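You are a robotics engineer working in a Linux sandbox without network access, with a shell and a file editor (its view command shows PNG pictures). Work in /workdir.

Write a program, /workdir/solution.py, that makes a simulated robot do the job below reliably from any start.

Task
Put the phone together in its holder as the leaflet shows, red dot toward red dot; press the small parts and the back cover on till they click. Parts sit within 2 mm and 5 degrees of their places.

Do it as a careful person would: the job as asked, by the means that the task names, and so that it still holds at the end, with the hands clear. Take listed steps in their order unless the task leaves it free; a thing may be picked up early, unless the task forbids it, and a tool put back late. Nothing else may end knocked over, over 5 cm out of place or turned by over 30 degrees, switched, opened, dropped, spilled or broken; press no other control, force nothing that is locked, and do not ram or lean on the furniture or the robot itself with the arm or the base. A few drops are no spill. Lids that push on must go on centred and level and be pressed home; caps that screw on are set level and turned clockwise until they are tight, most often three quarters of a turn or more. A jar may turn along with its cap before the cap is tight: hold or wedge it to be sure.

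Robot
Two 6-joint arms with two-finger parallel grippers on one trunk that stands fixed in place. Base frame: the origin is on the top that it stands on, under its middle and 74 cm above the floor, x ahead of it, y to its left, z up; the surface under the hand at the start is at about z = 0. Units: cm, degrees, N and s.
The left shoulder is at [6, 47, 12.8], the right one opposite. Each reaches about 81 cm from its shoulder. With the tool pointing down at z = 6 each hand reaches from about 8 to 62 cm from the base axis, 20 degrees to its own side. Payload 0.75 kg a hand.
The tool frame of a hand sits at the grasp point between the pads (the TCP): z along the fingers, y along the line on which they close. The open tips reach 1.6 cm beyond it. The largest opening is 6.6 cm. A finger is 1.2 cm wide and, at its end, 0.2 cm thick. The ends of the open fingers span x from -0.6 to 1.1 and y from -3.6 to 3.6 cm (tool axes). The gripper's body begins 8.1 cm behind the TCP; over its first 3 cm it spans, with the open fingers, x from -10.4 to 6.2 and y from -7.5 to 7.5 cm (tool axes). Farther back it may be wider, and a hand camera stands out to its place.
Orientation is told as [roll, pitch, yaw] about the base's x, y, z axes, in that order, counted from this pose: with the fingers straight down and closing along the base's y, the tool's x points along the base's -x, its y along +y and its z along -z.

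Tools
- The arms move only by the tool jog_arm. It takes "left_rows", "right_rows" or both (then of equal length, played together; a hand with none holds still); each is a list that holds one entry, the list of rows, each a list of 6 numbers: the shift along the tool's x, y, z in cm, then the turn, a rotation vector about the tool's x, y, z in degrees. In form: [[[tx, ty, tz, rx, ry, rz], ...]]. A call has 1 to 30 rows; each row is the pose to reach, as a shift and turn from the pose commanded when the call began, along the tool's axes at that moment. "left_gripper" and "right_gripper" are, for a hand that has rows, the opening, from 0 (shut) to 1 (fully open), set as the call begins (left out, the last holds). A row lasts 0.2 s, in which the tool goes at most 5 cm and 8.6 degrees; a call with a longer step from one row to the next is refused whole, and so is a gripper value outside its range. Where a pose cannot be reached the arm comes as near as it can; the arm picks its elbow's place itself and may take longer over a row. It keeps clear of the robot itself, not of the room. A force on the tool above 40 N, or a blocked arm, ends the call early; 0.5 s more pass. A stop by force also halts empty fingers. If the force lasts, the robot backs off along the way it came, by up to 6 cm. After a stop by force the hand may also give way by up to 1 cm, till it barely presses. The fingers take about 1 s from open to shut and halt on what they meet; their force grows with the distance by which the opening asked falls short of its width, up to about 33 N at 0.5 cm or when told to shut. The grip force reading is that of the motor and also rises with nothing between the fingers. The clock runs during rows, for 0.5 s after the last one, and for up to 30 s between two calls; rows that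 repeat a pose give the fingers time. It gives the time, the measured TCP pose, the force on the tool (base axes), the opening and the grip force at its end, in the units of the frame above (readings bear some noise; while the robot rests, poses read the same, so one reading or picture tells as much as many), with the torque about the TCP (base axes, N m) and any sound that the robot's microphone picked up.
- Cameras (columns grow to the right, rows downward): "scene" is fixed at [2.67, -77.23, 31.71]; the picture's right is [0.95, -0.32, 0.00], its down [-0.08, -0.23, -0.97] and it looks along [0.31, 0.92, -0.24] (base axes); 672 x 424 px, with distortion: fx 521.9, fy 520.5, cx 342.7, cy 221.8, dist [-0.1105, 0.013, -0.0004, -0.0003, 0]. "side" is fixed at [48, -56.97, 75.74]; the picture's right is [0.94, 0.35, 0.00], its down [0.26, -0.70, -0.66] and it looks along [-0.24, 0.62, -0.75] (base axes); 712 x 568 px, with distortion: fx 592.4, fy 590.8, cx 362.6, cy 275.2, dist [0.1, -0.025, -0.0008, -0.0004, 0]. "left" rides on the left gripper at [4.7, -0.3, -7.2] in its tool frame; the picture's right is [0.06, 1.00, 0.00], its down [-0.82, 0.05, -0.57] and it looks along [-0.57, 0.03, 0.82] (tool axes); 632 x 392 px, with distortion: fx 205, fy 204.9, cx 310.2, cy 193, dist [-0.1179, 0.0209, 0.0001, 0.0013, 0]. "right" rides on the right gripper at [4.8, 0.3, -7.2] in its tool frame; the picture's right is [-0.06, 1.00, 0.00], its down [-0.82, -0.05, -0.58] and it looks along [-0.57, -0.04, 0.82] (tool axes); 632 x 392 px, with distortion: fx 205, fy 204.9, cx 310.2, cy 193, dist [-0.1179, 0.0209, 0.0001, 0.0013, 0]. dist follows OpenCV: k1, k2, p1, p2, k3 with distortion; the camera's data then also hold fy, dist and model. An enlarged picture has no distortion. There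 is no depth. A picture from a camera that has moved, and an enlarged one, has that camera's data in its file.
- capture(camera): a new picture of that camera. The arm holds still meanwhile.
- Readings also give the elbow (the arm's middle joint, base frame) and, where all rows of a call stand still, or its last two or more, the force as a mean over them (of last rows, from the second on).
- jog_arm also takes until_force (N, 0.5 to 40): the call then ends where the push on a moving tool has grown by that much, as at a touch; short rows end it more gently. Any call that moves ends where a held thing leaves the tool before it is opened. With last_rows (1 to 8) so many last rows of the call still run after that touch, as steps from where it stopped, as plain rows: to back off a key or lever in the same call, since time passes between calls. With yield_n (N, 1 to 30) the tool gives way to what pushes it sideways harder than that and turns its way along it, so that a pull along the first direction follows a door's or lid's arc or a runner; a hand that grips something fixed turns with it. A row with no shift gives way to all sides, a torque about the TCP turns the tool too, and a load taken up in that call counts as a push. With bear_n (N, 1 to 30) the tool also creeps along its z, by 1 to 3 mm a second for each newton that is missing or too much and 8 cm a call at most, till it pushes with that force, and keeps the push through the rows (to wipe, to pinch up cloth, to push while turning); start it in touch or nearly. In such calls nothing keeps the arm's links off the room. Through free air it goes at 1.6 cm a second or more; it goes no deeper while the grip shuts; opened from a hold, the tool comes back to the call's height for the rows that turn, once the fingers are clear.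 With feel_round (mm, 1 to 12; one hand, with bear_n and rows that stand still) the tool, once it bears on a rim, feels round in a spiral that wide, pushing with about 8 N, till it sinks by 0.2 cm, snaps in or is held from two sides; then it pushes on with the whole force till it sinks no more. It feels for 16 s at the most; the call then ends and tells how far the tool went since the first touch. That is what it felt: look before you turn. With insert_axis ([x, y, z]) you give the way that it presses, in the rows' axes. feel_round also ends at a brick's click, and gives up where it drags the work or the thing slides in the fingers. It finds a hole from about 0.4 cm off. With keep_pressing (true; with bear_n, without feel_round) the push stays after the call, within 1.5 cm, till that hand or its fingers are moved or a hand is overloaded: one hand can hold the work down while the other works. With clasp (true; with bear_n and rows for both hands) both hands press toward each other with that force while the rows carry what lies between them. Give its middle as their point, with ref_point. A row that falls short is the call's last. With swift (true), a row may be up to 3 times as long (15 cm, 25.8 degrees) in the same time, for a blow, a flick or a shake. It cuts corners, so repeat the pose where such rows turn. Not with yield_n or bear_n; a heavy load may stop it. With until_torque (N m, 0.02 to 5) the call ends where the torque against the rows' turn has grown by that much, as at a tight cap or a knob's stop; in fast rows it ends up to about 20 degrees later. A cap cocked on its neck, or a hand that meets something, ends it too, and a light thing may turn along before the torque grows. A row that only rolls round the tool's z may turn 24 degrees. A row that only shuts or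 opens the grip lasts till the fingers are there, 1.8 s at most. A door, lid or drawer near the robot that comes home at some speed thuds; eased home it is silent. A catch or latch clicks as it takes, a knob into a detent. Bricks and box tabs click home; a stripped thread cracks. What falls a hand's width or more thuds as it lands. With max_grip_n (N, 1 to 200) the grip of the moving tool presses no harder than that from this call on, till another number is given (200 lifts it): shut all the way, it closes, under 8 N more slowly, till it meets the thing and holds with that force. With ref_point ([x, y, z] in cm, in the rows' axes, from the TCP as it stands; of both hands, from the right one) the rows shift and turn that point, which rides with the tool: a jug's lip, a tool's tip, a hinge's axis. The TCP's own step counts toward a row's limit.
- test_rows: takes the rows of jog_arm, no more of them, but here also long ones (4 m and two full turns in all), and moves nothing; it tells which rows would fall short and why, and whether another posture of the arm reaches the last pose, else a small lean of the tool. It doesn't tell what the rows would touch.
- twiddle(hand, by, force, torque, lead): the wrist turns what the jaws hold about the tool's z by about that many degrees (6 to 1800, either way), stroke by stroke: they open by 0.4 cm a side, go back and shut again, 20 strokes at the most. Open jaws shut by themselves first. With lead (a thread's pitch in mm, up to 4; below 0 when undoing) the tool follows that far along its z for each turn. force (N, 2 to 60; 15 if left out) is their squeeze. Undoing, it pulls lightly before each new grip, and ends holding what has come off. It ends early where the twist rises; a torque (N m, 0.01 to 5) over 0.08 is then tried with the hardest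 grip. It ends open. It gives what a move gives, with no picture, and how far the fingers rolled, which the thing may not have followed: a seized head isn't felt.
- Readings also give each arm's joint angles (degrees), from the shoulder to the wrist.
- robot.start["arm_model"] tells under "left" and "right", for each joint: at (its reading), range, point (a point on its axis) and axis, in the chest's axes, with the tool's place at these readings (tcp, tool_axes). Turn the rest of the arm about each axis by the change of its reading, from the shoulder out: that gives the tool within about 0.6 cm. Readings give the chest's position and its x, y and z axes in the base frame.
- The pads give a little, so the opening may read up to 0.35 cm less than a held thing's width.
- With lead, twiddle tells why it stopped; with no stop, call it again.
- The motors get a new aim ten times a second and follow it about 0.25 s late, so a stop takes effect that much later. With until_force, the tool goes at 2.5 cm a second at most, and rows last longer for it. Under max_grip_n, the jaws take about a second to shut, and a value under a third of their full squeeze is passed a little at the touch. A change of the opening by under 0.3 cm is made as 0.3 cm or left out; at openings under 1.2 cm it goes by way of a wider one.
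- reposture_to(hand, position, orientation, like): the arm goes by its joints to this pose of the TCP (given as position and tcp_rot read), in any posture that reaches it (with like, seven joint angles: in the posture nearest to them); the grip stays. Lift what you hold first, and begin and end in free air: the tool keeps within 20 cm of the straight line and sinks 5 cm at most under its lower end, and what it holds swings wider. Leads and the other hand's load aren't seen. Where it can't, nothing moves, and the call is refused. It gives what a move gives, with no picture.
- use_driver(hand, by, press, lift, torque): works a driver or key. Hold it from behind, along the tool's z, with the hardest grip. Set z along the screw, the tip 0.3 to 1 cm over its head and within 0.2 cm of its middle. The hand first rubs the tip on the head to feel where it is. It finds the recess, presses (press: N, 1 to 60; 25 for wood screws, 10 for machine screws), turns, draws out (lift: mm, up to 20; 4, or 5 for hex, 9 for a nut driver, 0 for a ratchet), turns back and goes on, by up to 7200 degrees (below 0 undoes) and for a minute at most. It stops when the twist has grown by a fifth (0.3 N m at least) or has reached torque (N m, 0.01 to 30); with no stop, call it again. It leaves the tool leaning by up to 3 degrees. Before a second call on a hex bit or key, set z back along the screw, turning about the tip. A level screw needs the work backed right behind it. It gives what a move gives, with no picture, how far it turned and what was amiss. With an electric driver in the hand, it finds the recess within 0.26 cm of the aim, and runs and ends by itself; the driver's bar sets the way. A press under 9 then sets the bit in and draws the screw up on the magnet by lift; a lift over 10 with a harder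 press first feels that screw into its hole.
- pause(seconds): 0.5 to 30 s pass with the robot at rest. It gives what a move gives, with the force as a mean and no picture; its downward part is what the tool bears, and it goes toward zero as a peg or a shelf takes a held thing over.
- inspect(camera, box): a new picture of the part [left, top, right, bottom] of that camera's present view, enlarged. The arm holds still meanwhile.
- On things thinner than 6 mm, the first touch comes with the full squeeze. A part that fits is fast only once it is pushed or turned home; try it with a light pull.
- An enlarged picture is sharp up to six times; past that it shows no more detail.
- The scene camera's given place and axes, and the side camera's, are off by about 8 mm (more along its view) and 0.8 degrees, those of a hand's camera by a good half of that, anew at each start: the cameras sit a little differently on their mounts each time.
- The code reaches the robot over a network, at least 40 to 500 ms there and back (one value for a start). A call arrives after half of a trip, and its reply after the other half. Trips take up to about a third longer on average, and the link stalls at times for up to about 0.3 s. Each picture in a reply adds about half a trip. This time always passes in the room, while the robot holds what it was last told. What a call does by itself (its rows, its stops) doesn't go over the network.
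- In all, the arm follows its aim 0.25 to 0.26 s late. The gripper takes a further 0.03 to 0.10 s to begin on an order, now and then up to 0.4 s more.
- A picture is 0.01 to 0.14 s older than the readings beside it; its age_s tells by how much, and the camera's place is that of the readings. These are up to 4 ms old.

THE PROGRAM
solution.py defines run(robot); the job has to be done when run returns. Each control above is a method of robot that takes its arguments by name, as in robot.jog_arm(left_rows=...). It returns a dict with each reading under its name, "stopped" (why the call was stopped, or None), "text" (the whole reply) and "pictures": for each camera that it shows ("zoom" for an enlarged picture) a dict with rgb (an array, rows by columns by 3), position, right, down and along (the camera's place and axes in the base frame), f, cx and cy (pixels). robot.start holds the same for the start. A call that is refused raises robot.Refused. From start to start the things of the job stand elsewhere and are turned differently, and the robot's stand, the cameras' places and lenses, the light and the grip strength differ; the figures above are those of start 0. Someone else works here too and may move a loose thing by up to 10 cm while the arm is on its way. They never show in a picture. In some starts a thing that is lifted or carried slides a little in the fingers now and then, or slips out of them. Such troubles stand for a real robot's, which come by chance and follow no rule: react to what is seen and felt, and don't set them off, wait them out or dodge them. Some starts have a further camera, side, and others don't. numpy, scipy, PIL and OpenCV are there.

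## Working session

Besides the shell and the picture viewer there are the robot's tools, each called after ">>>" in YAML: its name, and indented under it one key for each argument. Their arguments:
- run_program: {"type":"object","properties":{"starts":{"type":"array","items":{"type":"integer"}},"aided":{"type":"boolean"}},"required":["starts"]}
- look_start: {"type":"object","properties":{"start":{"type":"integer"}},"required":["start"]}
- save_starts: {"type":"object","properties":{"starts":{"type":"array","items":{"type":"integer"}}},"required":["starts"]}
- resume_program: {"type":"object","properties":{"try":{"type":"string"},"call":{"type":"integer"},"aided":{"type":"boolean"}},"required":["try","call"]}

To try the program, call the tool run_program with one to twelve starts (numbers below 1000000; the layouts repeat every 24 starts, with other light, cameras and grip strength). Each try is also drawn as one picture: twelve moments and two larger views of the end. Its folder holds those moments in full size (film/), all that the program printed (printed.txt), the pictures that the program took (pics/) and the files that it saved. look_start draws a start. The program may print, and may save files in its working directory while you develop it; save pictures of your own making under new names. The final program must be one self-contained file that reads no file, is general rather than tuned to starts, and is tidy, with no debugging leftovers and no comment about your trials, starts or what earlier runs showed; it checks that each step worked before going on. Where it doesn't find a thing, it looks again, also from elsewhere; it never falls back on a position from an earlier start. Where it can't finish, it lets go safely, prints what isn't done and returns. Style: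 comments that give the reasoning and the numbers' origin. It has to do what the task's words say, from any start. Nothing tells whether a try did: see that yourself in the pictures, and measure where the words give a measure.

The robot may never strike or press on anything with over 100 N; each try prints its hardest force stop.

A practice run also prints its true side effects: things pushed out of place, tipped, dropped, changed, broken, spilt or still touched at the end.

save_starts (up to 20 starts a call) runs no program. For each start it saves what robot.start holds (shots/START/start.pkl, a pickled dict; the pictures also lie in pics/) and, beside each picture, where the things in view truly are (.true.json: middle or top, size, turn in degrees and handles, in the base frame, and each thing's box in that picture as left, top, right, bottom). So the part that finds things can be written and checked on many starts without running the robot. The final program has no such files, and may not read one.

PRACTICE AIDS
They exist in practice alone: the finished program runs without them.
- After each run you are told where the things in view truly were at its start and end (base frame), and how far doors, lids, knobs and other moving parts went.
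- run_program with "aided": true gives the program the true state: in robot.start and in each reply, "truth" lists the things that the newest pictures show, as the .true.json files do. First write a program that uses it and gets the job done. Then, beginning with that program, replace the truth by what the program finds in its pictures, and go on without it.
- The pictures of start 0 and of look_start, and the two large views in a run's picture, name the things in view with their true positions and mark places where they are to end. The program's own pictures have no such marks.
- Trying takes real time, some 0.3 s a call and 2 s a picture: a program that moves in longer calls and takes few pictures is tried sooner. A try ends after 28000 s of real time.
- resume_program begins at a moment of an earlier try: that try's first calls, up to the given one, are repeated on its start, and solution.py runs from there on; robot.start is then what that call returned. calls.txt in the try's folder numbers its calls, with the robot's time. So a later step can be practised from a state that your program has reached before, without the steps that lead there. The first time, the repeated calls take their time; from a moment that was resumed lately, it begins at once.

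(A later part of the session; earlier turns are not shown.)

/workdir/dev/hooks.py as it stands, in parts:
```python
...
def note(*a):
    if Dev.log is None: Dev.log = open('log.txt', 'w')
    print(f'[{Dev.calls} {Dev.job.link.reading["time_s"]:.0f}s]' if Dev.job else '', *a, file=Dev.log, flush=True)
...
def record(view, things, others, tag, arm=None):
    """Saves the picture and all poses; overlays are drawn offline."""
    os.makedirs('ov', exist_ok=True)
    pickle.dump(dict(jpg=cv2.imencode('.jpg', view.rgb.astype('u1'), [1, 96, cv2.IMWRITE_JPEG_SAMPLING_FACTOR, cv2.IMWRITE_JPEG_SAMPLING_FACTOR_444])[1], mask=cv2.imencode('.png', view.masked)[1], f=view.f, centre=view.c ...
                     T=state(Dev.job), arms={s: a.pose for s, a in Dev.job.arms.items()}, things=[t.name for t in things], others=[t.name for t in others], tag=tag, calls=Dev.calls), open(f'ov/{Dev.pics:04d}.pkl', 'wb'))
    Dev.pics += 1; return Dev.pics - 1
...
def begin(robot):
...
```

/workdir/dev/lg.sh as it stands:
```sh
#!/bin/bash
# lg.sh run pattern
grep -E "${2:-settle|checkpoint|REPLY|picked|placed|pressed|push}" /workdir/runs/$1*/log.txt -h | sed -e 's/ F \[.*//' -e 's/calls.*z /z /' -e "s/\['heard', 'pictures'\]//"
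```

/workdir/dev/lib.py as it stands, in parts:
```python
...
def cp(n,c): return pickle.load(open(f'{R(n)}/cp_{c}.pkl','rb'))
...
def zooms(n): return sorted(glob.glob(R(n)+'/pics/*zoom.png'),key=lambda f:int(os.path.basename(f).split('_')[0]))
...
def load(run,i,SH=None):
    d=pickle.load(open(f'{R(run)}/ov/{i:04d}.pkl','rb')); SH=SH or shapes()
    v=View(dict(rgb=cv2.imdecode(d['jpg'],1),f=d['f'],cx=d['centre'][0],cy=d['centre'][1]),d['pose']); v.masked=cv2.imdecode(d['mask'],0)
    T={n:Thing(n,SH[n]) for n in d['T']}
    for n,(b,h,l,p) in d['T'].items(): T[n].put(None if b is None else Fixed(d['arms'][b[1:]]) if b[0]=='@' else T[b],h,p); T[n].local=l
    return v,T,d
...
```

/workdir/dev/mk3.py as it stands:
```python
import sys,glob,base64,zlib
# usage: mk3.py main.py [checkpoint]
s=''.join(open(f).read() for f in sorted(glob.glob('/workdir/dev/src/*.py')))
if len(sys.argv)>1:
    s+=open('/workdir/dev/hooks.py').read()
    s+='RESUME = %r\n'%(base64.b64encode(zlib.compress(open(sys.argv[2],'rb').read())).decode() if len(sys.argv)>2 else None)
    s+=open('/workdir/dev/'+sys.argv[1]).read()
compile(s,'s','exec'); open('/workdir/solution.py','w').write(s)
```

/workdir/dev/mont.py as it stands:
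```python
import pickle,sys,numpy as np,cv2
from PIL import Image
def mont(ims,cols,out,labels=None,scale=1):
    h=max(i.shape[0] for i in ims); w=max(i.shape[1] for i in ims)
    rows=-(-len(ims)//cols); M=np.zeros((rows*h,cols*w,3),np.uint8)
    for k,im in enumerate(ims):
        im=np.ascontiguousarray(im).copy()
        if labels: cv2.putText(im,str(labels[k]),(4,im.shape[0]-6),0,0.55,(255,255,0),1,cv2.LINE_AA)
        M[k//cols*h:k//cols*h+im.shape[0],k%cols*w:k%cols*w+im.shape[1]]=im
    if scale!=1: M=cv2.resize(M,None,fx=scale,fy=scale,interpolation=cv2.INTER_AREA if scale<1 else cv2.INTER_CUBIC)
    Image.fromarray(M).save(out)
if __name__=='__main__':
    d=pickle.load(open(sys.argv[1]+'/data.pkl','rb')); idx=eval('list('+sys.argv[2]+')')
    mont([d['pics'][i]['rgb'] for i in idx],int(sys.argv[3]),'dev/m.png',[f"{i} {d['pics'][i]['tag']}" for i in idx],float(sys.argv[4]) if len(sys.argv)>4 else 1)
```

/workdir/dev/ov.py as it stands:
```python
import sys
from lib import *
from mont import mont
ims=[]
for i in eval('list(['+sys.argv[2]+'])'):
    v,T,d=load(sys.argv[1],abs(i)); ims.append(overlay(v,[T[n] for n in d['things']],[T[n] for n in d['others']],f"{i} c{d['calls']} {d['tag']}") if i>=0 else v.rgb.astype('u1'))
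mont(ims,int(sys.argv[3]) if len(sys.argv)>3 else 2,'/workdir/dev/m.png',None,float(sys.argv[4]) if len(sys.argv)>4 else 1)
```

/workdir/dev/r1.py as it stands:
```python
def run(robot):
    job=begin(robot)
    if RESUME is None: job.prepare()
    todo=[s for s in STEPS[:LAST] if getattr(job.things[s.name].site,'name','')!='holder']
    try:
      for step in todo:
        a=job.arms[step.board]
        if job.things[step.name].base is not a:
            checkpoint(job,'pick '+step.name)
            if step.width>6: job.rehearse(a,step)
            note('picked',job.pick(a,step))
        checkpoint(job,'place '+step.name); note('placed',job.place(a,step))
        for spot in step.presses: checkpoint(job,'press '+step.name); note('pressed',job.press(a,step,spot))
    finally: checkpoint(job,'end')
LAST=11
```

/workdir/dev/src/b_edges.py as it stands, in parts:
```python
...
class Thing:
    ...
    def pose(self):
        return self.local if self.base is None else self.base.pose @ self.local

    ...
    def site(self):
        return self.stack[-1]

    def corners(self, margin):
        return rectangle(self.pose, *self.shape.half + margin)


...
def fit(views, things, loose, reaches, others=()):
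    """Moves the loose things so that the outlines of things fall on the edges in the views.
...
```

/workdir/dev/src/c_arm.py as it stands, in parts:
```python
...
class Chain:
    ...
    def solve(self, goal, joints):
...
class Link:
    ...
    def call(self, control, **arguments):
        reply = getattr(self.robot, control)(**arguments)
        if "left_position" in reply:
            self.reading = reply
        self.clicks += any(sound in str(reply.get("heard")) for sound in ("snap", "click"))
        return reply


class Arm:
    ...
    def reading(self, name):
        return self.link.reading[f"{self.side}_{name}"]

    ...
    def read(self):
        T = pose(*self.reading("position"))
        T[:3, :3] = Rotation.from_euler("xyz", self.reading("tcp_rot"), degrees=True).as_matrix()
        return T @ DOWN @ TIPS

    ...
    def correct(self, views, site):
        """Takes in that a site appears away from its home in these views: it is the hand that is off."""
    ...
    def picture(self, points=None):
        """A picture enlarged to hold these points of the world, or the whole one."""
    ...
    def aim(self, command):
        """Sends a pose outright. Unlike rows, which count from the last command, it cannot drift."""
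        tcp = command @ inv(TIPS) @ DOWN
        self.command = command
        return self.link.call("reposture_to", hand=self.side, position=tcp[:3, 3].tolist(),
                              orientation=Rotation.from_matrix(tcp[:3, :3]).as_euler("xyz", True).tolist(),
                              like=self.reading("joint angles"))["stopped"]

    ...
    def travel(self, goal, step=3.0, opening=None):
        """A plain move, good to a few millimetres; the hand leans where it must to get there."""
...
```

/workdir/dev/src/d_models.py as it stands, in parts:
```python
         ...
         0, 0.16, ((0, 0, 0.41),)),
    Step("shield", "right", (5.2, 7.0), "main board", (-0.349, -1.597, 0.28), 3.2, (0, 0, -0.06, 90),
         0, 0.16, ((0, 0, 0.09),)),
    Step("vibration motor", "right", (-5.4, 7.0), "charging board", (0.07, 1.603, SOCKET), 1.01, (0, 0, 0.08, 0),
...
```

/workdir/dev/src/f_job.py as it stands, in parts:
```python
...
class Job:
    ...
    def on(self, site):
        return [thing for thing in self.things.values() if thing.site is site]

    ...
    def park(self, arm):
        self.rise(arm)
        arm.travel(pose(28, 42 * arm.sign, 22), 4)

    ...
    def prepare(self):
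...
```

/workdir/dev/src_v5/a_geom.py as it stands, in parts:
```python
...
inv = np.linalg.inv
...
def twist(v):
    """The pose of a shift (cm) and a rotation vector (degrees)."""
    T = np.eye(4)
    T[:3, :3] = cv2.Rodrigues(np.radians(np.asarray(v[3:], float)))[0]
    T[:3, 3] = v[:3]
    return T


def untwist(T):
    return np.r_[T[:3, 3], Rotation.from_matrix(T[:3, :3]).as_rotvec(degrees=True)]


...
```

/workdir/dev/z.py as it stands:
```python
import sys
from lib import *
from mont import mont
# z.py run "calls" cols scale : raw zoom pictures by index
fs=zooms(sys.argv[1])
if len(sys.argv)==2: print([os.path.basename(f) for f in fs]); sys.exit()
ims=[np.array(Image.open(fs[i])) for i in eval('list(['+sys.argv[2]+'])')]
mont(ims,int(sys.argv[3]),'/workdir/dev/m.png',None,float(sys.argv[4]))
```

>>> run_program:
  starts: [0]

```text
start 0: the program crashed; ended at 916 s after 545 calls; force stops 0; side effects: none; picture: runs/052_start0/film.png
truly, at the start (base frame, cm): phone frame middle [28.1, 29.3, 1.8], turned -79.0 degrees; main board middle [36.6, 37.7, 1.5], turned -79.0 degrees; charging board middle [33.8, -10.2, 1.6], turned -84.0 degrees; phone battery middle [25.6, -30.5, 1.6], turned -84.0 degrees; large camera middle [38.1, 30.3, 1.6], turned -79.0 degrees; small camera middle [39.1, 24.8, 1.6], turned -79.0 degrees; loudspeaker middle [32.0, -15.8, 1.6], turned -84.0 degrees; vibration motor middle [36.8, -15.3, 1.6], turned -84.0 degrees; board shield middle [37.8, -25.9, 1.4], turned -84.0 degrees; connector strip middle [33.0, -26.3, 1.3], turned -84.0 degrees; back cover middle [24.2, -16.8, 1.5], turned -84.0 degrees; blue parts board middle [30.3, -21.4, 0.7], turned -84.0 degrees; blue parts board middle [33.2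, 30.4, 0.7], turned -79.0 degrees; leaflet middle [62.0, 4.0, 13.3], turned -87.0 degrees
truly, at the end (base frame, cm): phone frame middle [28.9, 8.5, 2.4], turned -90.0 degrees; main board middle [28.9, 4.0, 2.4], turned -90.0 degrees; charging board middle [28.9, 14.2, 2.4], turned -90.0 degrees; phone battery middle [25.6, -30.5, 1.6], turned -84.0 degrees; large camera middle [30.7, 4.9, 2.6], turned -88.0 degrees; small camera middle [30.7, 3.0, 2.6], turned -90.0 degrees; loudspeaker middle [32.0, -15.8, 1.6], turned -84.0 degrees; vibration motor middle [36.8, -15.3, 1.6], turned -84.0 degrees; board shield middle [37.6, -25.9, 1.4], turned -85.0 degrees; connector strip middle [33.0, -26.3, 1.3], turned -84.0 degrees; back cover middle [24.2, -16.8, 1.5], turned -84.0 degrees; blue parts board middle [30.3, -21.4, 0.7], turned -84.0 degrees; blue parts board middle [33.2, 30.4, 0.7], turned -79.0 degrees; leaflet middle [62.0, 4.0, 13.3], turned -87.0 degrees
Traceback (most recent call last):
  File "solution.py", line 1128, in run
    note('picked',job.pick(a,step))
                  ~~~~~~~~^^^^^^^^
  File "solution.py", line 959, in pick
    arm.travel(pose(z=2.5) @ arm.pose, 0.7)
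    ~~~~~~~~~~^^^^^^^^^^^^^^^^^^^^^^^^^^^^^
  File "solution.py", line 566, in travel
    self.glide(self.chain.forward(self.lead(joints, change))[0], step, opening)
    ~~~~~~~~~~^^^^^^^^^^^^^^^^^^^^^^^^^^^^^^^^^^^^^^^^^^^^^^^^^^^^^^^^^^^^^^^^^
  File "solution.py", line 545, in glide
    raise Trouble(f"the {self.side} arm was stopped: {stopped}")
<run_path>.Trouble: the right arm was stopped: stopped in row 4 (right hand): the held thing left the tool; the commanded pose is now the measured one
```

```bash
cd /workdir/dev; ./lg.sh 052 "checkpoint|REPLY|picked|placed|pressed|push|calibrate|settle False" | cut -c1-170; awk '/pick shield/,0' ../runs/052_start0/log.txt | cut -c1-200 | sed -e 's/ F \[.*//'
```

```text
[4 3s]   calibrate left True share 1.00 [-0.43  0.31  0.43  0.07  0.19 -0.17]
[8 6s]   calibrate right True share 1.00 [ 0.02 -0.29 -0.55 -0.13  0.03  0.4 ]
[18 26s] == checkpoint 18 pick frame cpu 1
[52 85s] picked 0.9868173258003766
[52 85s] == checkpoint 52 place frame cpu 2
[97 177s] placed 0.9820143884892086
[97 177s] == checkpoint 97 pick main board cpu 2
[125 230s] picked 0.7194860813704497
[125 230s] == checkpoint 125 place main board cpu 2
[206 330s] placed 0.8279352226720648
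[206 330s] == checkpoint 206 pick charging board cpu 3
[243 414s] picked 0.7078313253012049
[243 414s] == checkpoint 243 place charging board cpu 3
[279 462s]   settle False 16 z 3.07 miss [-0.07 -0.04  0.04] [ 0.1 -0.2  0.2]
[297 480s] placed 0.8811188811188811
[297 480s] == checkpoint 297 pick large camera cpu 4
[326 531s] picked 0.9850746268656716
[326 531s] == checkpoint 326 place large camera cpu 4
[387 606s] placed 1.0
[387 606s] == checkpoint 387 press large camera cpu 5
[404 646s]    REPLY jog_arm None ['heard: snap']
[405 647s]      push True from [30.97  5.37  3.09] (-2 8 -23|3) (-3 9 -25|6) (-4 8 -28|10) (-3 3 -38|16) (-4 9 -26|0)
[408 651s] pressed True
[408 651s] == checkpoint 408 pick small camera cpu 5
[447 745s] picked 0.9814814814814815
[447 745s] == checkpoint 447 place small camera cpu 5
[493 805s] placed 1.0
[493 805s] == checkpoint 493 press small camera cpu 6
[509 842s]    REPLY jog_arm None ['heard: snap']
[510 843s]      push True from [30.88  3.28  3.04] (-3 10 -20|5) (-2 10 -22|6) (-3 12 -25|9) (-1 9 -33|14) (1 7 -30|0)
[513 847s] pressed True
[513 847s] == checkpoint 513 pick shield cpu 6
[545 916s]    REPLY jog_arm stopped in row 4 (right hand): the held thing left the tool; the commanded pose is now the measured one ['stopped in row 4 (right hand): the h
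[545 916s] == checkpoint 545 end cpu 7
[513 847s] == checkpoint 513 pick shield cpu 6
[518 857s]   locate right right True 115 share 0.96 shift [ 0.08 -0.12 -0.06] turn [-1.07 -0.69  0.93]
[520 859s]   look right right 116 share 1.00 shift [ 0.12 -0.14 -0.16] turn [-1.09 -0.6   0.94] z 3.13 | shie 1.00 [ 0 -1 -1]
[520 859s]   measure shield in right 117 share 1.00 off [-0.   -0.01  0.    0.    0.   -0.08] local [5.2  6.99 1.4 ]
[522 861s]   settle True 2 calls [0.1  0.15] {} z 1.99 miss [ 0.07  0.03 -0.04] [ 0.1 -0.2 -0. ]
[522 861s]         trace i(6 -5 114) r(12 5 22) r(6 3 -3)
[523 861s]   look right right 118 share 1.00 shift [ 0.13 -0.14 -0.17] turn [-1.09 -0.58  0.94] z 1.94 | shie 1.00 [0 0 0]
[538 903s]   settle True 15 calls [0.1  0.08] {'lane': 0.15} z 1.44 miss [0.02 0.01 0.01] [-0.1  0.1 -0. ]
[538 903s]         trace i(8 2 49) p(9 2 47) p(9 3 45) p(10 3 44) r(3 6 39) p(0 4 35) p(-4 2 32) p(-7 1 28) p(-9 0 24) p(-11 0 21) p(-12 0 20) p(-13 0 23) r(-10 1 5) r(7 9 3) r(7 8 2) r(1 0 0)
[539 903s]   look right right 119 share 1.00 shift [ 0.07 -0.17 -0.17] turn [-1.09 -0.57  0.95] z 1.45 | shie 1.00 [-1 -1  0]
[542 912s]   settle True 3 calls [0.06 0.04] {'lane': 0.1} z 1.34 miss [ 0.02 -0.01  0.02] [-0.  0. -0.]
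[542 912s]         trace i(-4 -2 11) p(-11 -10 13) r(5 0 11) p(2 -1 2)
[543 914s]   grip (0,) {'max_grip_n': 15} 3.15 13.4
[544 914s]   look right right 120 share 0.99 shift [ 0.11 -0.16 -0.15] turn [-1.1  -0.57  0.95] z 1.33 | shie 0.99 [ 2  0 -3]
[545 916s]    REPLY jog_arm stopped in row 4 (right hand): the held thing left the tool; the commanded pose is now the measured one ['stopped in row 4 (right hand): the held thing left the tool; the c
[545 916s] == checkpoint 545 end cpu 7
```

```bash
cd /workdir/dev; tail -5 ../runs/052_start0/calls.txt | cut -c1-400; cat > r2.py <<'E'
def run(robot):
    job=begin(robot); a=job.arms['right']; a.command=a.read
    note(a.reading('opening'),a.reading('gripper_force'),a.pose[:3,3])
    part=job.things['shield']
    v=a.picture(part.corners(2)); record(v,[part],[],'after')
E
python3 mk3.py r2.py ../runs/052_start0/cp_545.pkl; python3 ov.py 052 "-119,-120" 2 1.2
```

```text
541 908.0 s reposture_to
542 911.7 s pause
543 913.6 s jog_arm
544 913.8 s inspect
545 915.8 s jog_arm
```

View /workdir/dev/m.png

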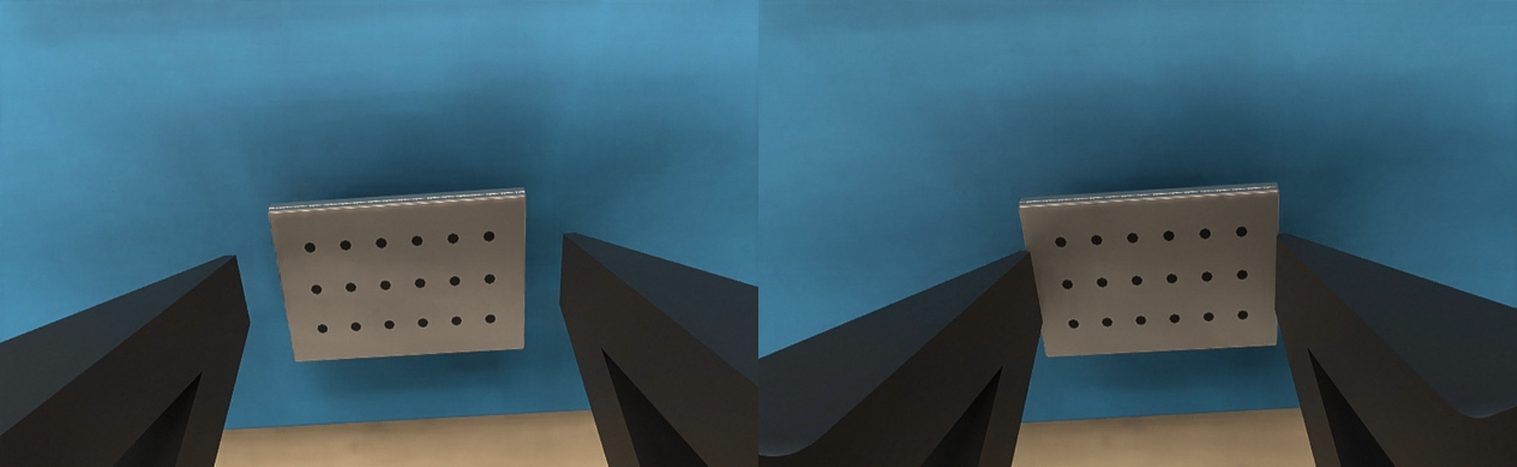

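```bash
cd /workdir/dev; python3 - <<'E'
from lib import *
for s in('left','right'):
    a=cp(50,20)['A'][s]['mount']; b=cp(52,18)['A'][s]['mount']
    print(s,inv(a)[:3,3],inv(b)[:3,3],untwist(inv(a)@b))
E
grep -E "(look|locate) right right" ../runs/051_start0/log.txt | cut -c1-140 | head -7;  grep -E "(look|locate) right right" ../runs/052_start0/log.txt | cut -c1-140 | head -8; grep -E "in hand" ../runs/052_start0/log.txt | cut -c1-150 | awk 'NR%3==1'
```

```text
left [ 0.446 -1.592  9.141] [ 0.444 -1.589  9.147] [ 0.01   0.062  0.005  0.415 -0.055  0.014]
right [-0.198 -1.583 10.342] [-0.196 -1.583 10.342] [-0.03   0.003  0.     0.017  0.156 -0.012]
[675 964s]   locate right right True 34 share 0.99 shift [ 0.09 -0.19 -0.05] turn [-0.98 -0.72  0.87]
[678 966s]   look right right [35, 36] share 0.96 n 616 shift [ 0.09 -0.2  -0.12] turn [-0.72 -0.23  1.  ] tips z 3.28
[683 969s]   look right right [38, 39] share 0.94 n 529 shift [ 0.07 -0.2  -0.11] turn [-0.69 -0.29  0.99] tips z 1.97
[688 973s]   look right right [40, 41] share 0.89 n 507 shift [ 0.06 -0.19 -0.04] turn [-0.69 -0.59  1.06] tips z 1.56
[698 992s]   look right right [42, 43] share 0.87 n 455 shift [ 0.09 -0.17 -0.06] turn [-0.55 -0.63  1.03] tips z 1.26
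[805 1175s]   locate right right True 68 share 0.98 shift [ 0.08 -0.2  -0.28] turn [-1.09 -0.97  1.13]
[808 1177s]   look right right [69, 70] share 0.97 n 393 shift [ 0.09 -0.21 -0.31] turn [-1.16 -0.84  1.18] tips z 3.78
[15 19s]   locate right right None 2 share 0.29 shift [-0.    0.   -0.05] turn [-0.59 -1.37 -0.  ]
[211 341s]   locate right right True 46 share 0.91 shift [ 0.14 -0.16 -0.22] turn [-0.98 -1.15  0.84]
[213 343s]   look right right 47 share 0.94 shift [ 0.15 -0.15 -0.26] turn [-1.03 -1.17  0.86] z 3.64 | char 0.94 [2 0 1]
[216 345s]   look right right 49 share 0.90 shift [ 0.11 -0.15 -0.31] turn [-1.03 -1.13  0.84] z 2.37 | char 0.89 [ 0 -1  1]
[228 381s]   look right right 50 share 0.89 shift [ 0.13 -0.13 -0.26] turn [-1.02 -1.14  0.85] z 1.70 | char 0.88 [0 0 0]
[241 412s]   look right right 51 share 0.90 shift [ 0.13 -0.13 -0.26] turn [-1.02 -1.16  0.86] z 1.48 | char 0.89 [ 6  1 -2]
[518 857s]   locate right right True 115 share 0.96 shift [ 0.08 -0.12 -0.06] turn [-1.07 -0.69  0.93]
[520 859s]   look right right 116 share 1.00 shift [ 0.12 -0.14 -0.16] turn [-1.09 -0.6   0.94] z 3.13 | shie 1.00 [ 0 -1 -1]
[52 85s]   measure frame in hand 13 share 0.99 off [ 0.   -0.    0.    0.03 -0.43  0.  ] local [0.02 0.   0.51]
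[75 134s]   measure frame in hand 18 share 0.96 off [ 0.01 -0.    0.    0.05 -0.84  0.03] local [0.03 0.   0.5 ]
[131 238s]   measure main board in hand 33 share 0.79 off [-0.01  0.    0.02 -0.09 -0.26  0.04] local [-0.32 -0.   -0.1 ]
[187 312s]   measure main board in hand 39 share 0.77 off [ 0.01 -0.    0.02 -0.1  -1.84 -0.01] local [-0.34 -0.   -0.09]
[249 422s]   measure charging board in hand 54 share 0.92 off [ 0.07 -0.   -0.03 -0.18 -3.28  0.15] local [-0.06 -0.    0.11]
[280 462s]   measure charging board in hand 60 share 0.86 off [ 0.07 -0.   -0.02 -0.11 -3.22  0.17] local [-0.06 -0.01  0.11]
[332 539s]   measure large camera in hand 75 share 0.97 off [ 0.   -0.    0.    0.01  0.1   0.04] local [-0.   -0.06  0.08]
[356 574s]   measure large camera in hand 81 share 0.97 off [ 0.    0.    0.    0.04  0.12 -0.03] local [ 0.   -0.06  0.08]
[453 752s]   measure small camera in hand 99 share 1.00 off [-0.    0.   -0.    0.    0.27 -0.03] local [-0.06 -0.    0.11]
[487 799s]   measure small camera in hand 105 share 0.86 off [-0.    0.   -0.   -0.01  0.13  0.03] local [-0.07 -0.    0.11]
```

>>> resume_program:
  try: "052_start0"
  call: 545

```text
start 0: the program ran to its end; ended at 916 s after 1 calls; force stops 0; side effects: none; picture: runs/053_start0/film.png
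truly, at the start (base frame, cm): phone frame middle [28.1, 29.3, 1.8], turned -79.0 degrees; main board middle [36.6, 37.7, 1.5], turned -79.0 degrees; charging board middle [33.8, -10.2, 1.6], turned -84.0 degrees; phone battery middle [25.6, -30.5, 1.6], turned -84.0 degrees; large camera middle [38.1, 30.3, 1.6], turned -79.0 degrees; small camera middle [39.1, 24.8, 1.6], turned -79.0 degrees; loudspeaker middle [32.0, -15.8, 1.6], turned -84.0 degrees; vibration motor middle [36.8, -15.3, 1.6], turned -84.0 degrees; board shield middle [37.8, -25.9, 1.4], turned -84.0 degrees; connector strip middle [33.0, -26.3, 1.3], turned -84.0 degrees; back cover middle [24.2, -16.8, 1.5], turned -84.0 degrees; blue parts board middle [30.3, -21.4, 0.7], turned -84.0 degrees; blue parts board middle [33.2, 30.4, 0.7], turned -79.0 degrees; leaflet middle [62.0, 4.0, 13.3], turned -87.0 degrees
truly, at the end (base frame, cm): phone frame middle [28.9, 8.5, 2.4], turned -90.0 degrees; main board middle [28.9, 4.0, 2.4], turned -90.0 degrees; charging board middle [28.9, 14.2, 2.4], turned -90.0 degrees; phone battery middle [25.6, -30.5, 1.6], turned -84.0 degrees; large camera middle [30.7, 4.9, 2.6], turned -88.0 degrees; small camera middle [30.7, 3.0, 2.6], turned -90.0 degrees; loudspeaker middle [32.0, -15.8, 1.6], turned -84.0 degrees; vibration motor middle [36.8, -15.3, 1.6], turned -84.0 degrees; board shield middle [37.6, -25.9, 1.4], turned -85.0 degrees; connector strip middle [33.0, -26.3, 1.3], turned -84.0 degrees; back cover middle [24.2, -16.8, 1.5], turned -84.0 degrees; blue parts board middle [30.3, -21.4, 0.7], turned -84.0 degrees; blue parts board middle [33.2, 30.4, 0.7], turned -79.0 degrees; leaflet middle [62.0, 4.0, 13.3], turned -87.0 degrees
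```

```bash
cd /workdir/dev; cat ../runs/053_start0/log.txt; grep -E "shield" ../runs/051_start0/log.txt | head -5 | cut -c1-170;  python3 ov.py 053 "0" 1 1.2; cat cal_tab.py; python3 -c "
import json; P=json.load(open('params.json')); print({k:round(v,3) for k,v in P.items() if k[0] in 'DTV'})"
```

```text
[545 916s] 1.18 0.1 [ 37.72 -26.14   2.56]
[670 954s] == checkpoint 670 pick shield
[678 966s]   measure shield in right 37 share 0.89 move [-0.    0.    0.    0.   -0.   -0.05] local [ 5.2   7.    1.4   0.   -0.   -0.05]
[698 992s]   measure shield in right 44 share 0.86 move [-0.   -0.01  0.02 -0.   -0.12 -0.45] local [ 5.19  6.99  1.42 -0.   -0.12 -0.5 ]
[700 995s]   measure shield in hand 45 share 0.85 move [-0.   -0.02  0.03 -1.26  0.03  0.07] local [ 0.    0.03 -0.19  1.14 -0.99 90.33]
[700 995s] == checkpoint 700 place shield
# name: list of [x,y,l,w,r,zfoot,ztop,contrast,step,corners,label]; z=0 is the pedestal's top (table for sites)
def O(label,x,y,l,w,r,z,c,step=.1,corners=True,free='',):
    z0,z1=(z,z) if not isinstance(z,tuple) else z
    return dict(label=label,v=[x,y,l,w,r,z0,z1],flat=not isinstance(z,tuple),c=c,step=step,corners=corners,free=free)
def C(label,x,y,d,z,c,step=.1,free=''): return O(label,x,y,d,d,d/2,z,c,step,True,free)
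TAB={
'holder':[O('pad',0,0,15.4,7.8,.06,(.6,2.0),'BLUE',.3,False,'lw01'),C('dot',8.6,0,1.3,.6,'RED',.15,'xd1'),
          *[C('hex',sx*8.7,sy*4.3,.33,.62,'DARK',.1,'xy1') for sx in(1,-1) for sy in(1,-1)],
          *[O('stop',sx*4.83,sy*3.55,1.8,.6,0,2.0,'WARM',.15,False,'xylw') for sx in(1,-1) for sy in(1,-1)],
          *[O('end',sx*7.35,0,.6,3.6,0,2.0,'WARM',.15,False,'xlw') for sx in(1,-1)]],
'lboard':[O('out',0,0,21,20,.8,(0,.4),'BLUE',.5,True,'r1')],
'rboard':[O('out',0,0,27,20,.8,(0,.4),'BLUE',.5,True,'r')],
'frame':[O('out',0,0,14,6.4,.9,(0,.85),'DARK',.25,True,'lwr01'),O('patch',-1,0,5,4.2,0,.2,'DARK',.2,True,'xlw1'),C('dot',4.7,0,1.3,.2,'RED',.15,'xd1'),
         O('floor',0,0,13.6,6,.7,.2,'LIGHT',.25,True,'lwr1'),O('rib1',-4.5,0,.24,5.6,0,(.2,.5),'DARK',.25,False,'xl1'),O('rib2',2.35,0,.24,5.6,0,(.2,.5),'DARK',.25,False,'xl1')],
'main':[O('out',0,0,4.3,5.9,.7,(0,.1),'ANY',.15,False,'lw01'),O('chip1',-1.03,-1.6,1.3,1.3,0,.25,'DARK',.1,True,'xylw1'),O('chip2',.29,-1.3,.9,.9,0,.25,'DARK',.1,True,'xylw1'),
        O('gold',-1.66,.32,.6,1.0,0,.12,'WARM',.1,True,'xylw1'),O('boss',-.38,-1.59,3,2,0,(.1,.15),'ANY',.15,True,'xylw')],
'charge':[O('out',0,0,2.1,5.9,.7,(0,.1),'ANY',.15,False,'lw01'),O('gold',.52,.31,.6,1.0,0,.12,'WARM',.1,True,'xylw1'),O('usb',-.69,.08,.64,.84,.1,(.1,.35),'WARM',.1,False,'xylw1')],
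'lcam':[O('top',0,0,1.6,1.6,0,.3,'ANY',.1,True,'lw1'),C('lens',0,0,1.2,(.3,.4),'DARK',.1,'d01')],
'scam':[O('top',0,0,1.3,1.3,0,.3,'ANY',.1,True,'lw1'),C('lens',0,0,.98,(.3,.4),'DARK',.1,'d01')],
'motor':[O('top',0,0,1.6,1.0,0,.3,'RED',.1,True,'lw1'),O('mark',0,0,1,.6,.2,.31,'-RED',.1,True,'lwr1')],
'speaker':[O('out',0,0,1.6,1.5,0,(0,.35),'DARK',.1,True,'lw01'),O('mark',0,0,1.2,1.1,.2,.36,'LIGHT',.1,True,'lwr1')],
'shield':[O('out',0,0,3.2,2.2,0,(-.1,.12),'ANY',.1,True,'lw01'),*[C('hole',x,y,.14,.12,'DARK',.06,'xy1') for x in(-1.15,-.69,-.23,.23,.69,1.15) for y in(-.6,0,.6)]],
'strip':[O('orange',0,0,7.5,1,0,.08,'WARM',.1,True,'lw1'),O('out',0,0,8.7,1,0,.08,'ANY',.1,True,'lw1')],
'battery':[O('out',0,0,6.5,5.9,0,.4,'ANY',.2,True,'lw1'),O('band',2.95,0,.6,5.9,0,.4,'WARM',.2,True,'xlw1'),O('green',1.65,2.3,1.5,1.2,.45,.4,'GREEN',.1,True,'xylwr1')],
'cover':[O('out',0,0,14,6.4,.9,(0,.1),'DARK',.25,True,'lwr01'),C('ring1',3.62,1.88,1.64,.2,'LIGHT',.1,'xyd1'),C('lens1',3.62,1.88,1.1,.2,'DARK',.1,'xyd1'),C('ring2',5.53,1.88,1.36,.2,'LIGHT',.1,'xyd1'),C('lens2',5.53,1.88,.9,.2,'DARK',.1,'xyd1')],
}
BOX={'holder':[(0,0,15.4,7.8,.6,2.0)]+[(sx*4.83,sy*3.55,1.6,.4,2,2.35) for sx in(1,-1) for sy in(1,-1)]+[(sx*7.35,0,.4,3.4,2,2.35) for sx in(1,-1)],
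 'frame':[(0,s*3.1,12.4,.2,0,.85) for s in(1,-1)]+[(s*6.9,0,.2,4.8,0,.85) for s in(1,-1)],
 'main':[(0,0,4.3,5.9,0,.1)],'charge':[(0,0,2.1,5.9,0,.1)],'battery':[(0,0,6.5,5.9,0,.39)],'cover':[(0,0,13.4,5.8,0,.1)]}
SLOT={'frame':('lboard',0,-5.2),'main':('lboard',-6.57,4.8),'lcam':('lboard',.98,4.8),'scam':('lboard',6.6,4.8),
 'charge':('rboard',-10.85,4.55),'speaker':('rboard',-5.4,2.2),'motor':('rboard',-5.42,7.0),'shield':('rboard',5.22,7.0),'strip':('rboard',5.22,2.2),'battery':('rboard',8.66,-5.55),'cover':('rboard',-5.15,-5.62)}
def shape_of(name,tab=None):
    outs=[]
    for o in (tab or TAB)[name]:
        v=o['v']; outs.append(Outline(*v[:5],(v[5],v[6]) if not o['flat'] else v[6],eval(o['c']),o['step'],o['corners']))
    return Shape(outs,BOX.get(name,()))
def draw(view,bodies,others=(),scale=1):
    im=np.clip(view.rgb,0,255).astype('u1').copy()
    if scale!=1: im=cv2.resize(im,None,fx=scale,fy=scale,interpolation=cv2.INTER_CUBIC)
    p,a,c=view.edges(bodies,others)
    if len(p):
        px,n=view.across(p,a); off,st=view.steps(px,n,c,3)
        for q,o,s in zip(px,off,st):
            q=(q+.5)*scale-.5
            cv2.circle(im,(int(q[0]*16),int(q[1]*16)),14,(0,255,0) if abs(o)<1 and s>GRAIN else (255,0,255),-1,cv2.LINE_AA,4)
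    return im
{'D.l': 3.197, 'D.w': 2.201, 'D.z': 0.093, 'D.f': 0.089, 'D.hx': 0.46, 'D.hy': 0.601, 'D.hd': 0.129, 'T.ol': 7.509, 'T.w': 1.011, 'T.z': 0.022, 'T.l': 8.737, 'T.ez': 0.038, 'V.l': 14.0, 'V.w': 6.385, 'V.r': 0.935, 'V.f': 0.068, 'V.z': 0.077, 'V.x1': 3.606, 'V.y': 1.849, 'V.d1': 1.607, 'V.lz': 0.22, 'V.e1': 1.129, 'V.x2': 5.507, 'V.d2': 1.306, 'V.e2': 0.917}
```

View /workdir/dev/m.png

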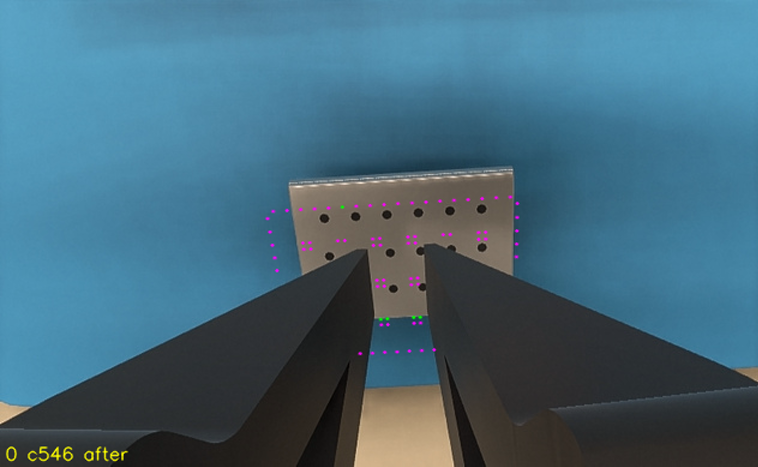

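```bash
cd /workdir/dev; python3 - <<'E'
s=open('src/d_models.py').read()
s=s.replace('''3.2, (0, 0, -0.06, 90),
         0, 0.16,''','''3.2, (0, 0, -0.15, 90),
         0, 0.18,''')
open('src/d_models.py','w').write(s)
E
python3 mk3.py r1.py ../runs/052_start0/cp_513.pkl
```

```text
(no output)
```

>>> resume_program:
  try: "052_start0"
  call: 513

```text
start 0: the program crashed; ended at 1380 s after 310 calls; force stops 0; side effects: none; picture: runs/054_start0/film.png
truly, at the start (base frame, cm): phone frame middle [28.1, 29.3, 1.8], turned -79.0 degrees; main board middle [36.6, 37.7, 1.5], turned -79.0 degrees; charging board middle [33.8, -10.2, 1.6], turned -84.0 degrees; phone battery middle [25.6, -30.5, 1.6], turned -84.0 degrees; large camera middle [38.1, 30.3, 1.6], turned -79.0 degrees; small camera middle [39.1, 24.8, 1.6], turned -79.0 degrees; loudspeaker middle [32.0, -15.8, 1.6], turned -84.0 degrees; vibration motor middle [36.8, -15.3, 1.6], turned -84.0 degrees; board shield middle [37.8, -25.9, 1.4], turned -84.0 degrees; connector strip middle [33.0, -26.3, 1.3], turned -84.0 degrees; back cover middle [24.2, -16.8, 1.5], turned -84.0 degrees; blue parts board middle [30.3, -21.4, 0.7], turned -84.0 degrees; blue parts board middle [33.2, 30.4, 0.7], turned -79.0 degrees; leaflet middle [62.0, 4.0, 13.3], turned -87.0 degrees
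truly, at the end (base frame, cm): phone frame middle [28.9, 8.5, 2.4], turned -90.0 degrees; main board middle [28.9, 3.8, 2.4], turned -90.0 degrees; charging board middle [28.9, 14.1, 2.4], turned -90.0 degrees; phone battery middle [25.5, -30.5, 1.6], turned -84.0 degrees; large camera middle [30.7, 4.8, 2.6], turned -88.0 degrees; small camera middle [30.7, 2.9, 2.6], turned -90.0 degrees; loudspeaker middle [27.4, 14.0, 2.5], turned -90.0 degrees; vibration motor middle [30.5, 14.1, 2.5], turned -90.0 degrees; board shield middle [27.3, 4.2, 2.5], turned -90.0 degrees; connector strip middle [33.0, -26.4, 1.3], turned -85.0 degrees; back cover middle [24.2, -16.8, 1.5], turned -84.0 degrees; blue parts board middle [30.3, -21.4, 0.7], turned -84.0 degrees; blue parts board middle [33.2, 30.4, 0.7], turned -79.0 degrees
Traceback (most recent call last):
  File "solution.py", line 1128, in run
    note('picked',job.pick(a,step))
                  ~~~~~~~~^^^^^^^^
  File "solution.py", line 953, in pick
    self.look(arm, site, part, 0.08)
    ~~~~~~~~~^^^^^^^^^^^^^^^^^^^^^^^
  File "solution.py", line 1065, in g
    c = Dev.calls; r = f(self, *a, **k); after(self, r, Dev.calls - c, *a, **k); return r
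                       ~^^^^^^^^^^^^^^^
  File "solution.py", line 877, in look
    raise Trouble(f"the {arm.side} hand lost sight of the {site.name}")
<run_path>.Trouble: the right hand lost sight of the right
```

```bash
cd /workdir/dev; ./lg.sh 054 "checkpoint|REPLY|picked|placed|pressed|push|calibrate|settle False|measure .* in (main|charg)" | cut -c1-170; awk '/pick battery/,0' ../runs/054_start0/log.txt | cut -c1-260 | sed -e 's/ F \[.*//'
```

```text
[513 847s] == checkpoint 513 pick shield cpu 1
[541 900s] picked 0.9830508474576272
[541 900s] == checkpoint 541 place shield cpu 1
[604 980s]   measure shield in main board 20 share 1.00 off [ 0.05 -0.01  0.05  0.58 -0.02 -0.12] local [-0.3  -1.6   0.41]
[604 980s] placed 1.0
[604 980s] == checkpoint 604 press shield cpu 2
[615 998s]    REPLY jog_arm None ['heard: snap']
[616 999s]      push True from [27.62  4.45  2.85] (0 0 -18|5) (-2 -5 -19|8) (-3 -5 -22|10) (-5 -6 -25|13) (-5 -2 -32|17) (-12 -12 -7|-1)
[619 1003s]   measure shield in main board 23 share 1.00 off [ 0.01 -0.03  0.03  0.46 -0.   -0.15] local [-0.34 -1.63  0.31]
[619 1003s] pressed True
[619 1003s] == checkpoint 619 pick vibration motor cpu 2
[655 1072s] picked 1.0
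[655 1072s] == checkpoint 655 place vibration motor cpu 2
[693 1134s]   measure vibration motor in charging board 44 share 0.98 off [ 0.03  0.01 -0.01  0.04  0.16 -0.09] local [0.1  1.62 0.23]
[693 1134s] placed 0.9791666666666666
[693 1134s] == checkpoint 693 press vibration motor cpu 3
[708 1169s]    REPLY jog_arm None ['heard: snap']
[709 1171s]      push True from [30.32 14.83  3.2 ] (-6 -9 -22|6) (-3 -6 -25|10) (-7 -12 -26|12) (-7 -10 -29|13) (-1 -14 -5|0)
[712 1175s]   measure vibration motor in charging board 47 share 1.00 off [ 0.04 -0.   -0.01  0.01 -0.02  0.07] local [0.11 1.6  0.14]
[712 1175s] pressed True
[712 1175s] == checkpoint 712 pick loudspeaker cpu 3
[750 1258s] picked 1.0
[750 1258s] == checkpoint 750 place loudspeaker cpu 3
[784 1310s]   measure loudspeaker in charging board 68 share 1.00 off [ 0.03 -0.01 -0.01 -0.04  0.16 -0.28] local [ 0.1  -1.45  0.23]
[784 1310s] placed 1.0
[784 1310s] == checkpoint 784 press loudspeaker cpu 4
[799 1342s]    REPLY jog_arm None ['heard: snap']
[800 1344s]      push True from [27.33 14.69  3.18] (-5 -6 -17|4) (-4 -3 -23|11) (-6 -6 -25|10) (-4 1 -29|13) (0 -13 -22|-1)
[803 1348s]   measure loudspeaker in charging board 71 share 1.00 off [ 0.04 -0.01 -0.01 -0.01 -0.08 -0.2 ] local [ 0.11 -1.44  0.14]
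[803 1348s] pressed True
[803 1348s] == checkpoint 803 pick battery cpu 4
[823 1379s] == checkpoint 823 end cpu 4
[803 1348s] == checkpoint 803 pick battery cpu 4
[807 1354s]   locate right right True 72 share 0.98 shift [ 0.09 -0.22 -0.15] turn [-1.22 -0.77  1.14]
[809 1356s]   look right right 73 share 1.00 shift [ 0.08 -0.17 -0.2 ] turn [-1.15 -0.79  1.19] z 3.47 | batt 1.00 [-2  1  0]
[809 1356s]   measure battery in right 74 share 1.00 off [-0.02  0.01  0.    0.    0.    0.03] local [ 8.58 -5.61  1.4 ]
[814 1361s]   settle True 5 calls [0.1  0.15] {} z 2.38 miss [-0.05 -0.05  0.01] [0.3 0.2 0.1]
[814 1361s]         trace i(24 0 108) r(27 2 26) r(14 0 8) r(11 -2 7) r(9 3 5) r(-5 -4 0)
[815 1361s]   look right right 75 share 1.00 shift [ 0.26 -0.09 -0.11] turn [-1.03 -0.96  1.22] z 2.48 | batt 1.00 [0 1 0]
[822 1379s]   settle True 7 calls [0.1  0.08] {'lane': 0.15} z 1.79 miss [0.01 0.04 0.03] [ 0.8  0.3 -0.2]
[822 1379s]         trace i(11 2 69) p(22 7 76) r(-13 -13 27) r(-3 -1 22) p(-5 -2 20) p(-7 -2 18) p(-9 -3 17) r(1 4 3)
[823 1379s] == checkpoint 823 end cpu 4
```

```bash
cd /workdir/dev; python3 z.py 054 "-3,-2,-1" 3 0.8; python3 - <<'E'
from lib import *
import json
for f in zooms(54)[-4:]:
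    j=json.load(open(f[:-4]+'.json')); print({k:j[k] for k in j if k in('position','along','age_s','f')})
E
```

```text
{'position': [25.86, -36.64, 13.59], 'along': [-0.0252, 0.7644, -0.6442], 'f': 172.3, 'age_s': 0.019}
{'position': [25.83, -36.66, 11.05], 'along': [-0.0183, 0.7628, -0.6464], 'f': 470.9, 'age_s': 0.032}
{'position': [25.78, -36.62, 10.08], 'along': [-0.024, 0.7615, -0.6478], 'f': 454.1, 'age_s': 0.019}
{'position': [25.61, -36.63, 9.36], 'along': [-0.0354, 0.7539, -0.6562], 'f': 436.7, 'age_s': 0.033}
```

View /workdir/dev/m.png

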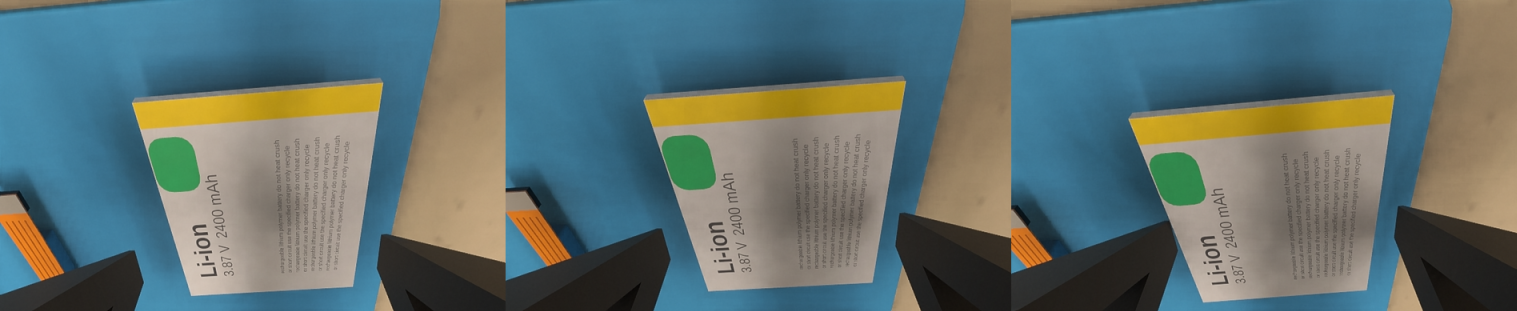

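```bash
cd /workdir/dev; cat > r2.py <<'E'
def run(robot):
    job=begin(robot); job.prepare(); out=[]
    for side,yaws in (('right',(0,90)),('left',(0,))):
      a=job.arms[side]; site=job.things[side]
      c=site.pose[:3,3]; d=c-a.chain.shoulder; az=np.degrees(np.arctan2(d[1],d[0]))
      for yaw in yaws:
        base=pose(c[0],c[1],9,az+yaw)
        for axis in (0,1):
            angs=[-16,-12,-9,-6,-4,-2,0,2,4,6,9,12,16]
            for ang in angs+angs[-2::-2]:
                v=np.zeros(6); v[3+axis]=ang
                a.travel(base@twist(v)); a.aim(a.command); job.link.call('pause',seconds=2)
                view=a.picture()
                loose={site:([1,1,1,4,4,4],inv(site.home)@a.pose)}
                s=fit([view],job.on(site),loose,(1,.7,.5,.3,.2,.1,.06))
                a.correct([view],site)
                q=a.joints; out.append((side,yaw,axis,ang,s,q,a.chain.solve(a.pose,q),a.pose,a.read))
      job.park(a)
    pickle.dump((out,{s:a.chain.__dict__ for s,a in job.arms.items()}),open('play.pkl','wb'))
E
python3 mk3.py r2.py
```

```text
(no output)
```

>>> run_program:
  starts: [0]

```text
start 0: the program ran to its end; ended at 651 s after 476 calls; force stops 0; side effects: none; picture: runs/055_start0/film.png
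truly, at the start (base frame, cm): phone frame middle [28.1, 29.3, 1.8], turned -79.0 degrees; main board middle [36.6, 37.7, 1.5], turned -79.0 degrees; charging board middle [33.8, -10.2, 1.6], turned -84.0 degrees; phone battery middle [25.6, -30.5, 1.6], turned -84.0 degrees; large camera middle [38.1, 30.3, 1.6], turned -79.0 degrees; small camera middle [39.1, 24.8, 1.6], turned -79.0 degrees; loudspeaker middle [32.0, -15.8, 1.6], turned -84.0 degrees; vibration motor middle [36.8, -15.3, 1.6], turned -84.0 degrees; board shield middle [37.8, -25.9, 1.4], turned -84.0 degrees; connector strip middle [33.0, -26.3, 1.3], turned -84.0 degrees; back cover middle [24.2, -16.8, 1.5], turned -84.0 degrees; blue parts board middle [30.3, -21.4, 0.7], turned -84.0 degrees; blue parts board middle [33.2, 30.4, 0.7], turned -79.0 degrees; leaflet middle [62.0, 4.0, 13.3], turned -87.0 degrees
truly, at the end (base frame, cm): phone frame middle [28.1, 29.3, 1.8], turned -79.0 degrees; main board middle [36.6, 37.7, 1.5], turned -79.0 degrees; charging board middle [33.8, -10.2, 1.6], turned -84.0 degrees; phone battery middle [25.6, -30.5, 1.6], turned -84.0 degrees; large camera middle [38.1, 30.3, 1.6], turned -79.0 degrees; small camera middle [39.1, 24.8, 1.6], turned -79.0 degrees; loudspeaker middle [32.0, -15.8, 1.6], turned -84.0 degrees; vibration motor middle [36.8, -15.3, 1.6], turned -84.0 degrees; board shield middle [37.8, -25.9, 1.4], turned -84.0 degrees; connector strip middle [33.0, -26.3, 1.3], turned -84.0 degrees; back cover middle [24.2, -16.8, 1.5], turned -84.0 degrees; blue parts board middle [33.2, 30.4, 0.7], turned -79.0 degrees; blue parts board middle [30.3, -21.4, 0.7], turned -84.0 degrees
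```

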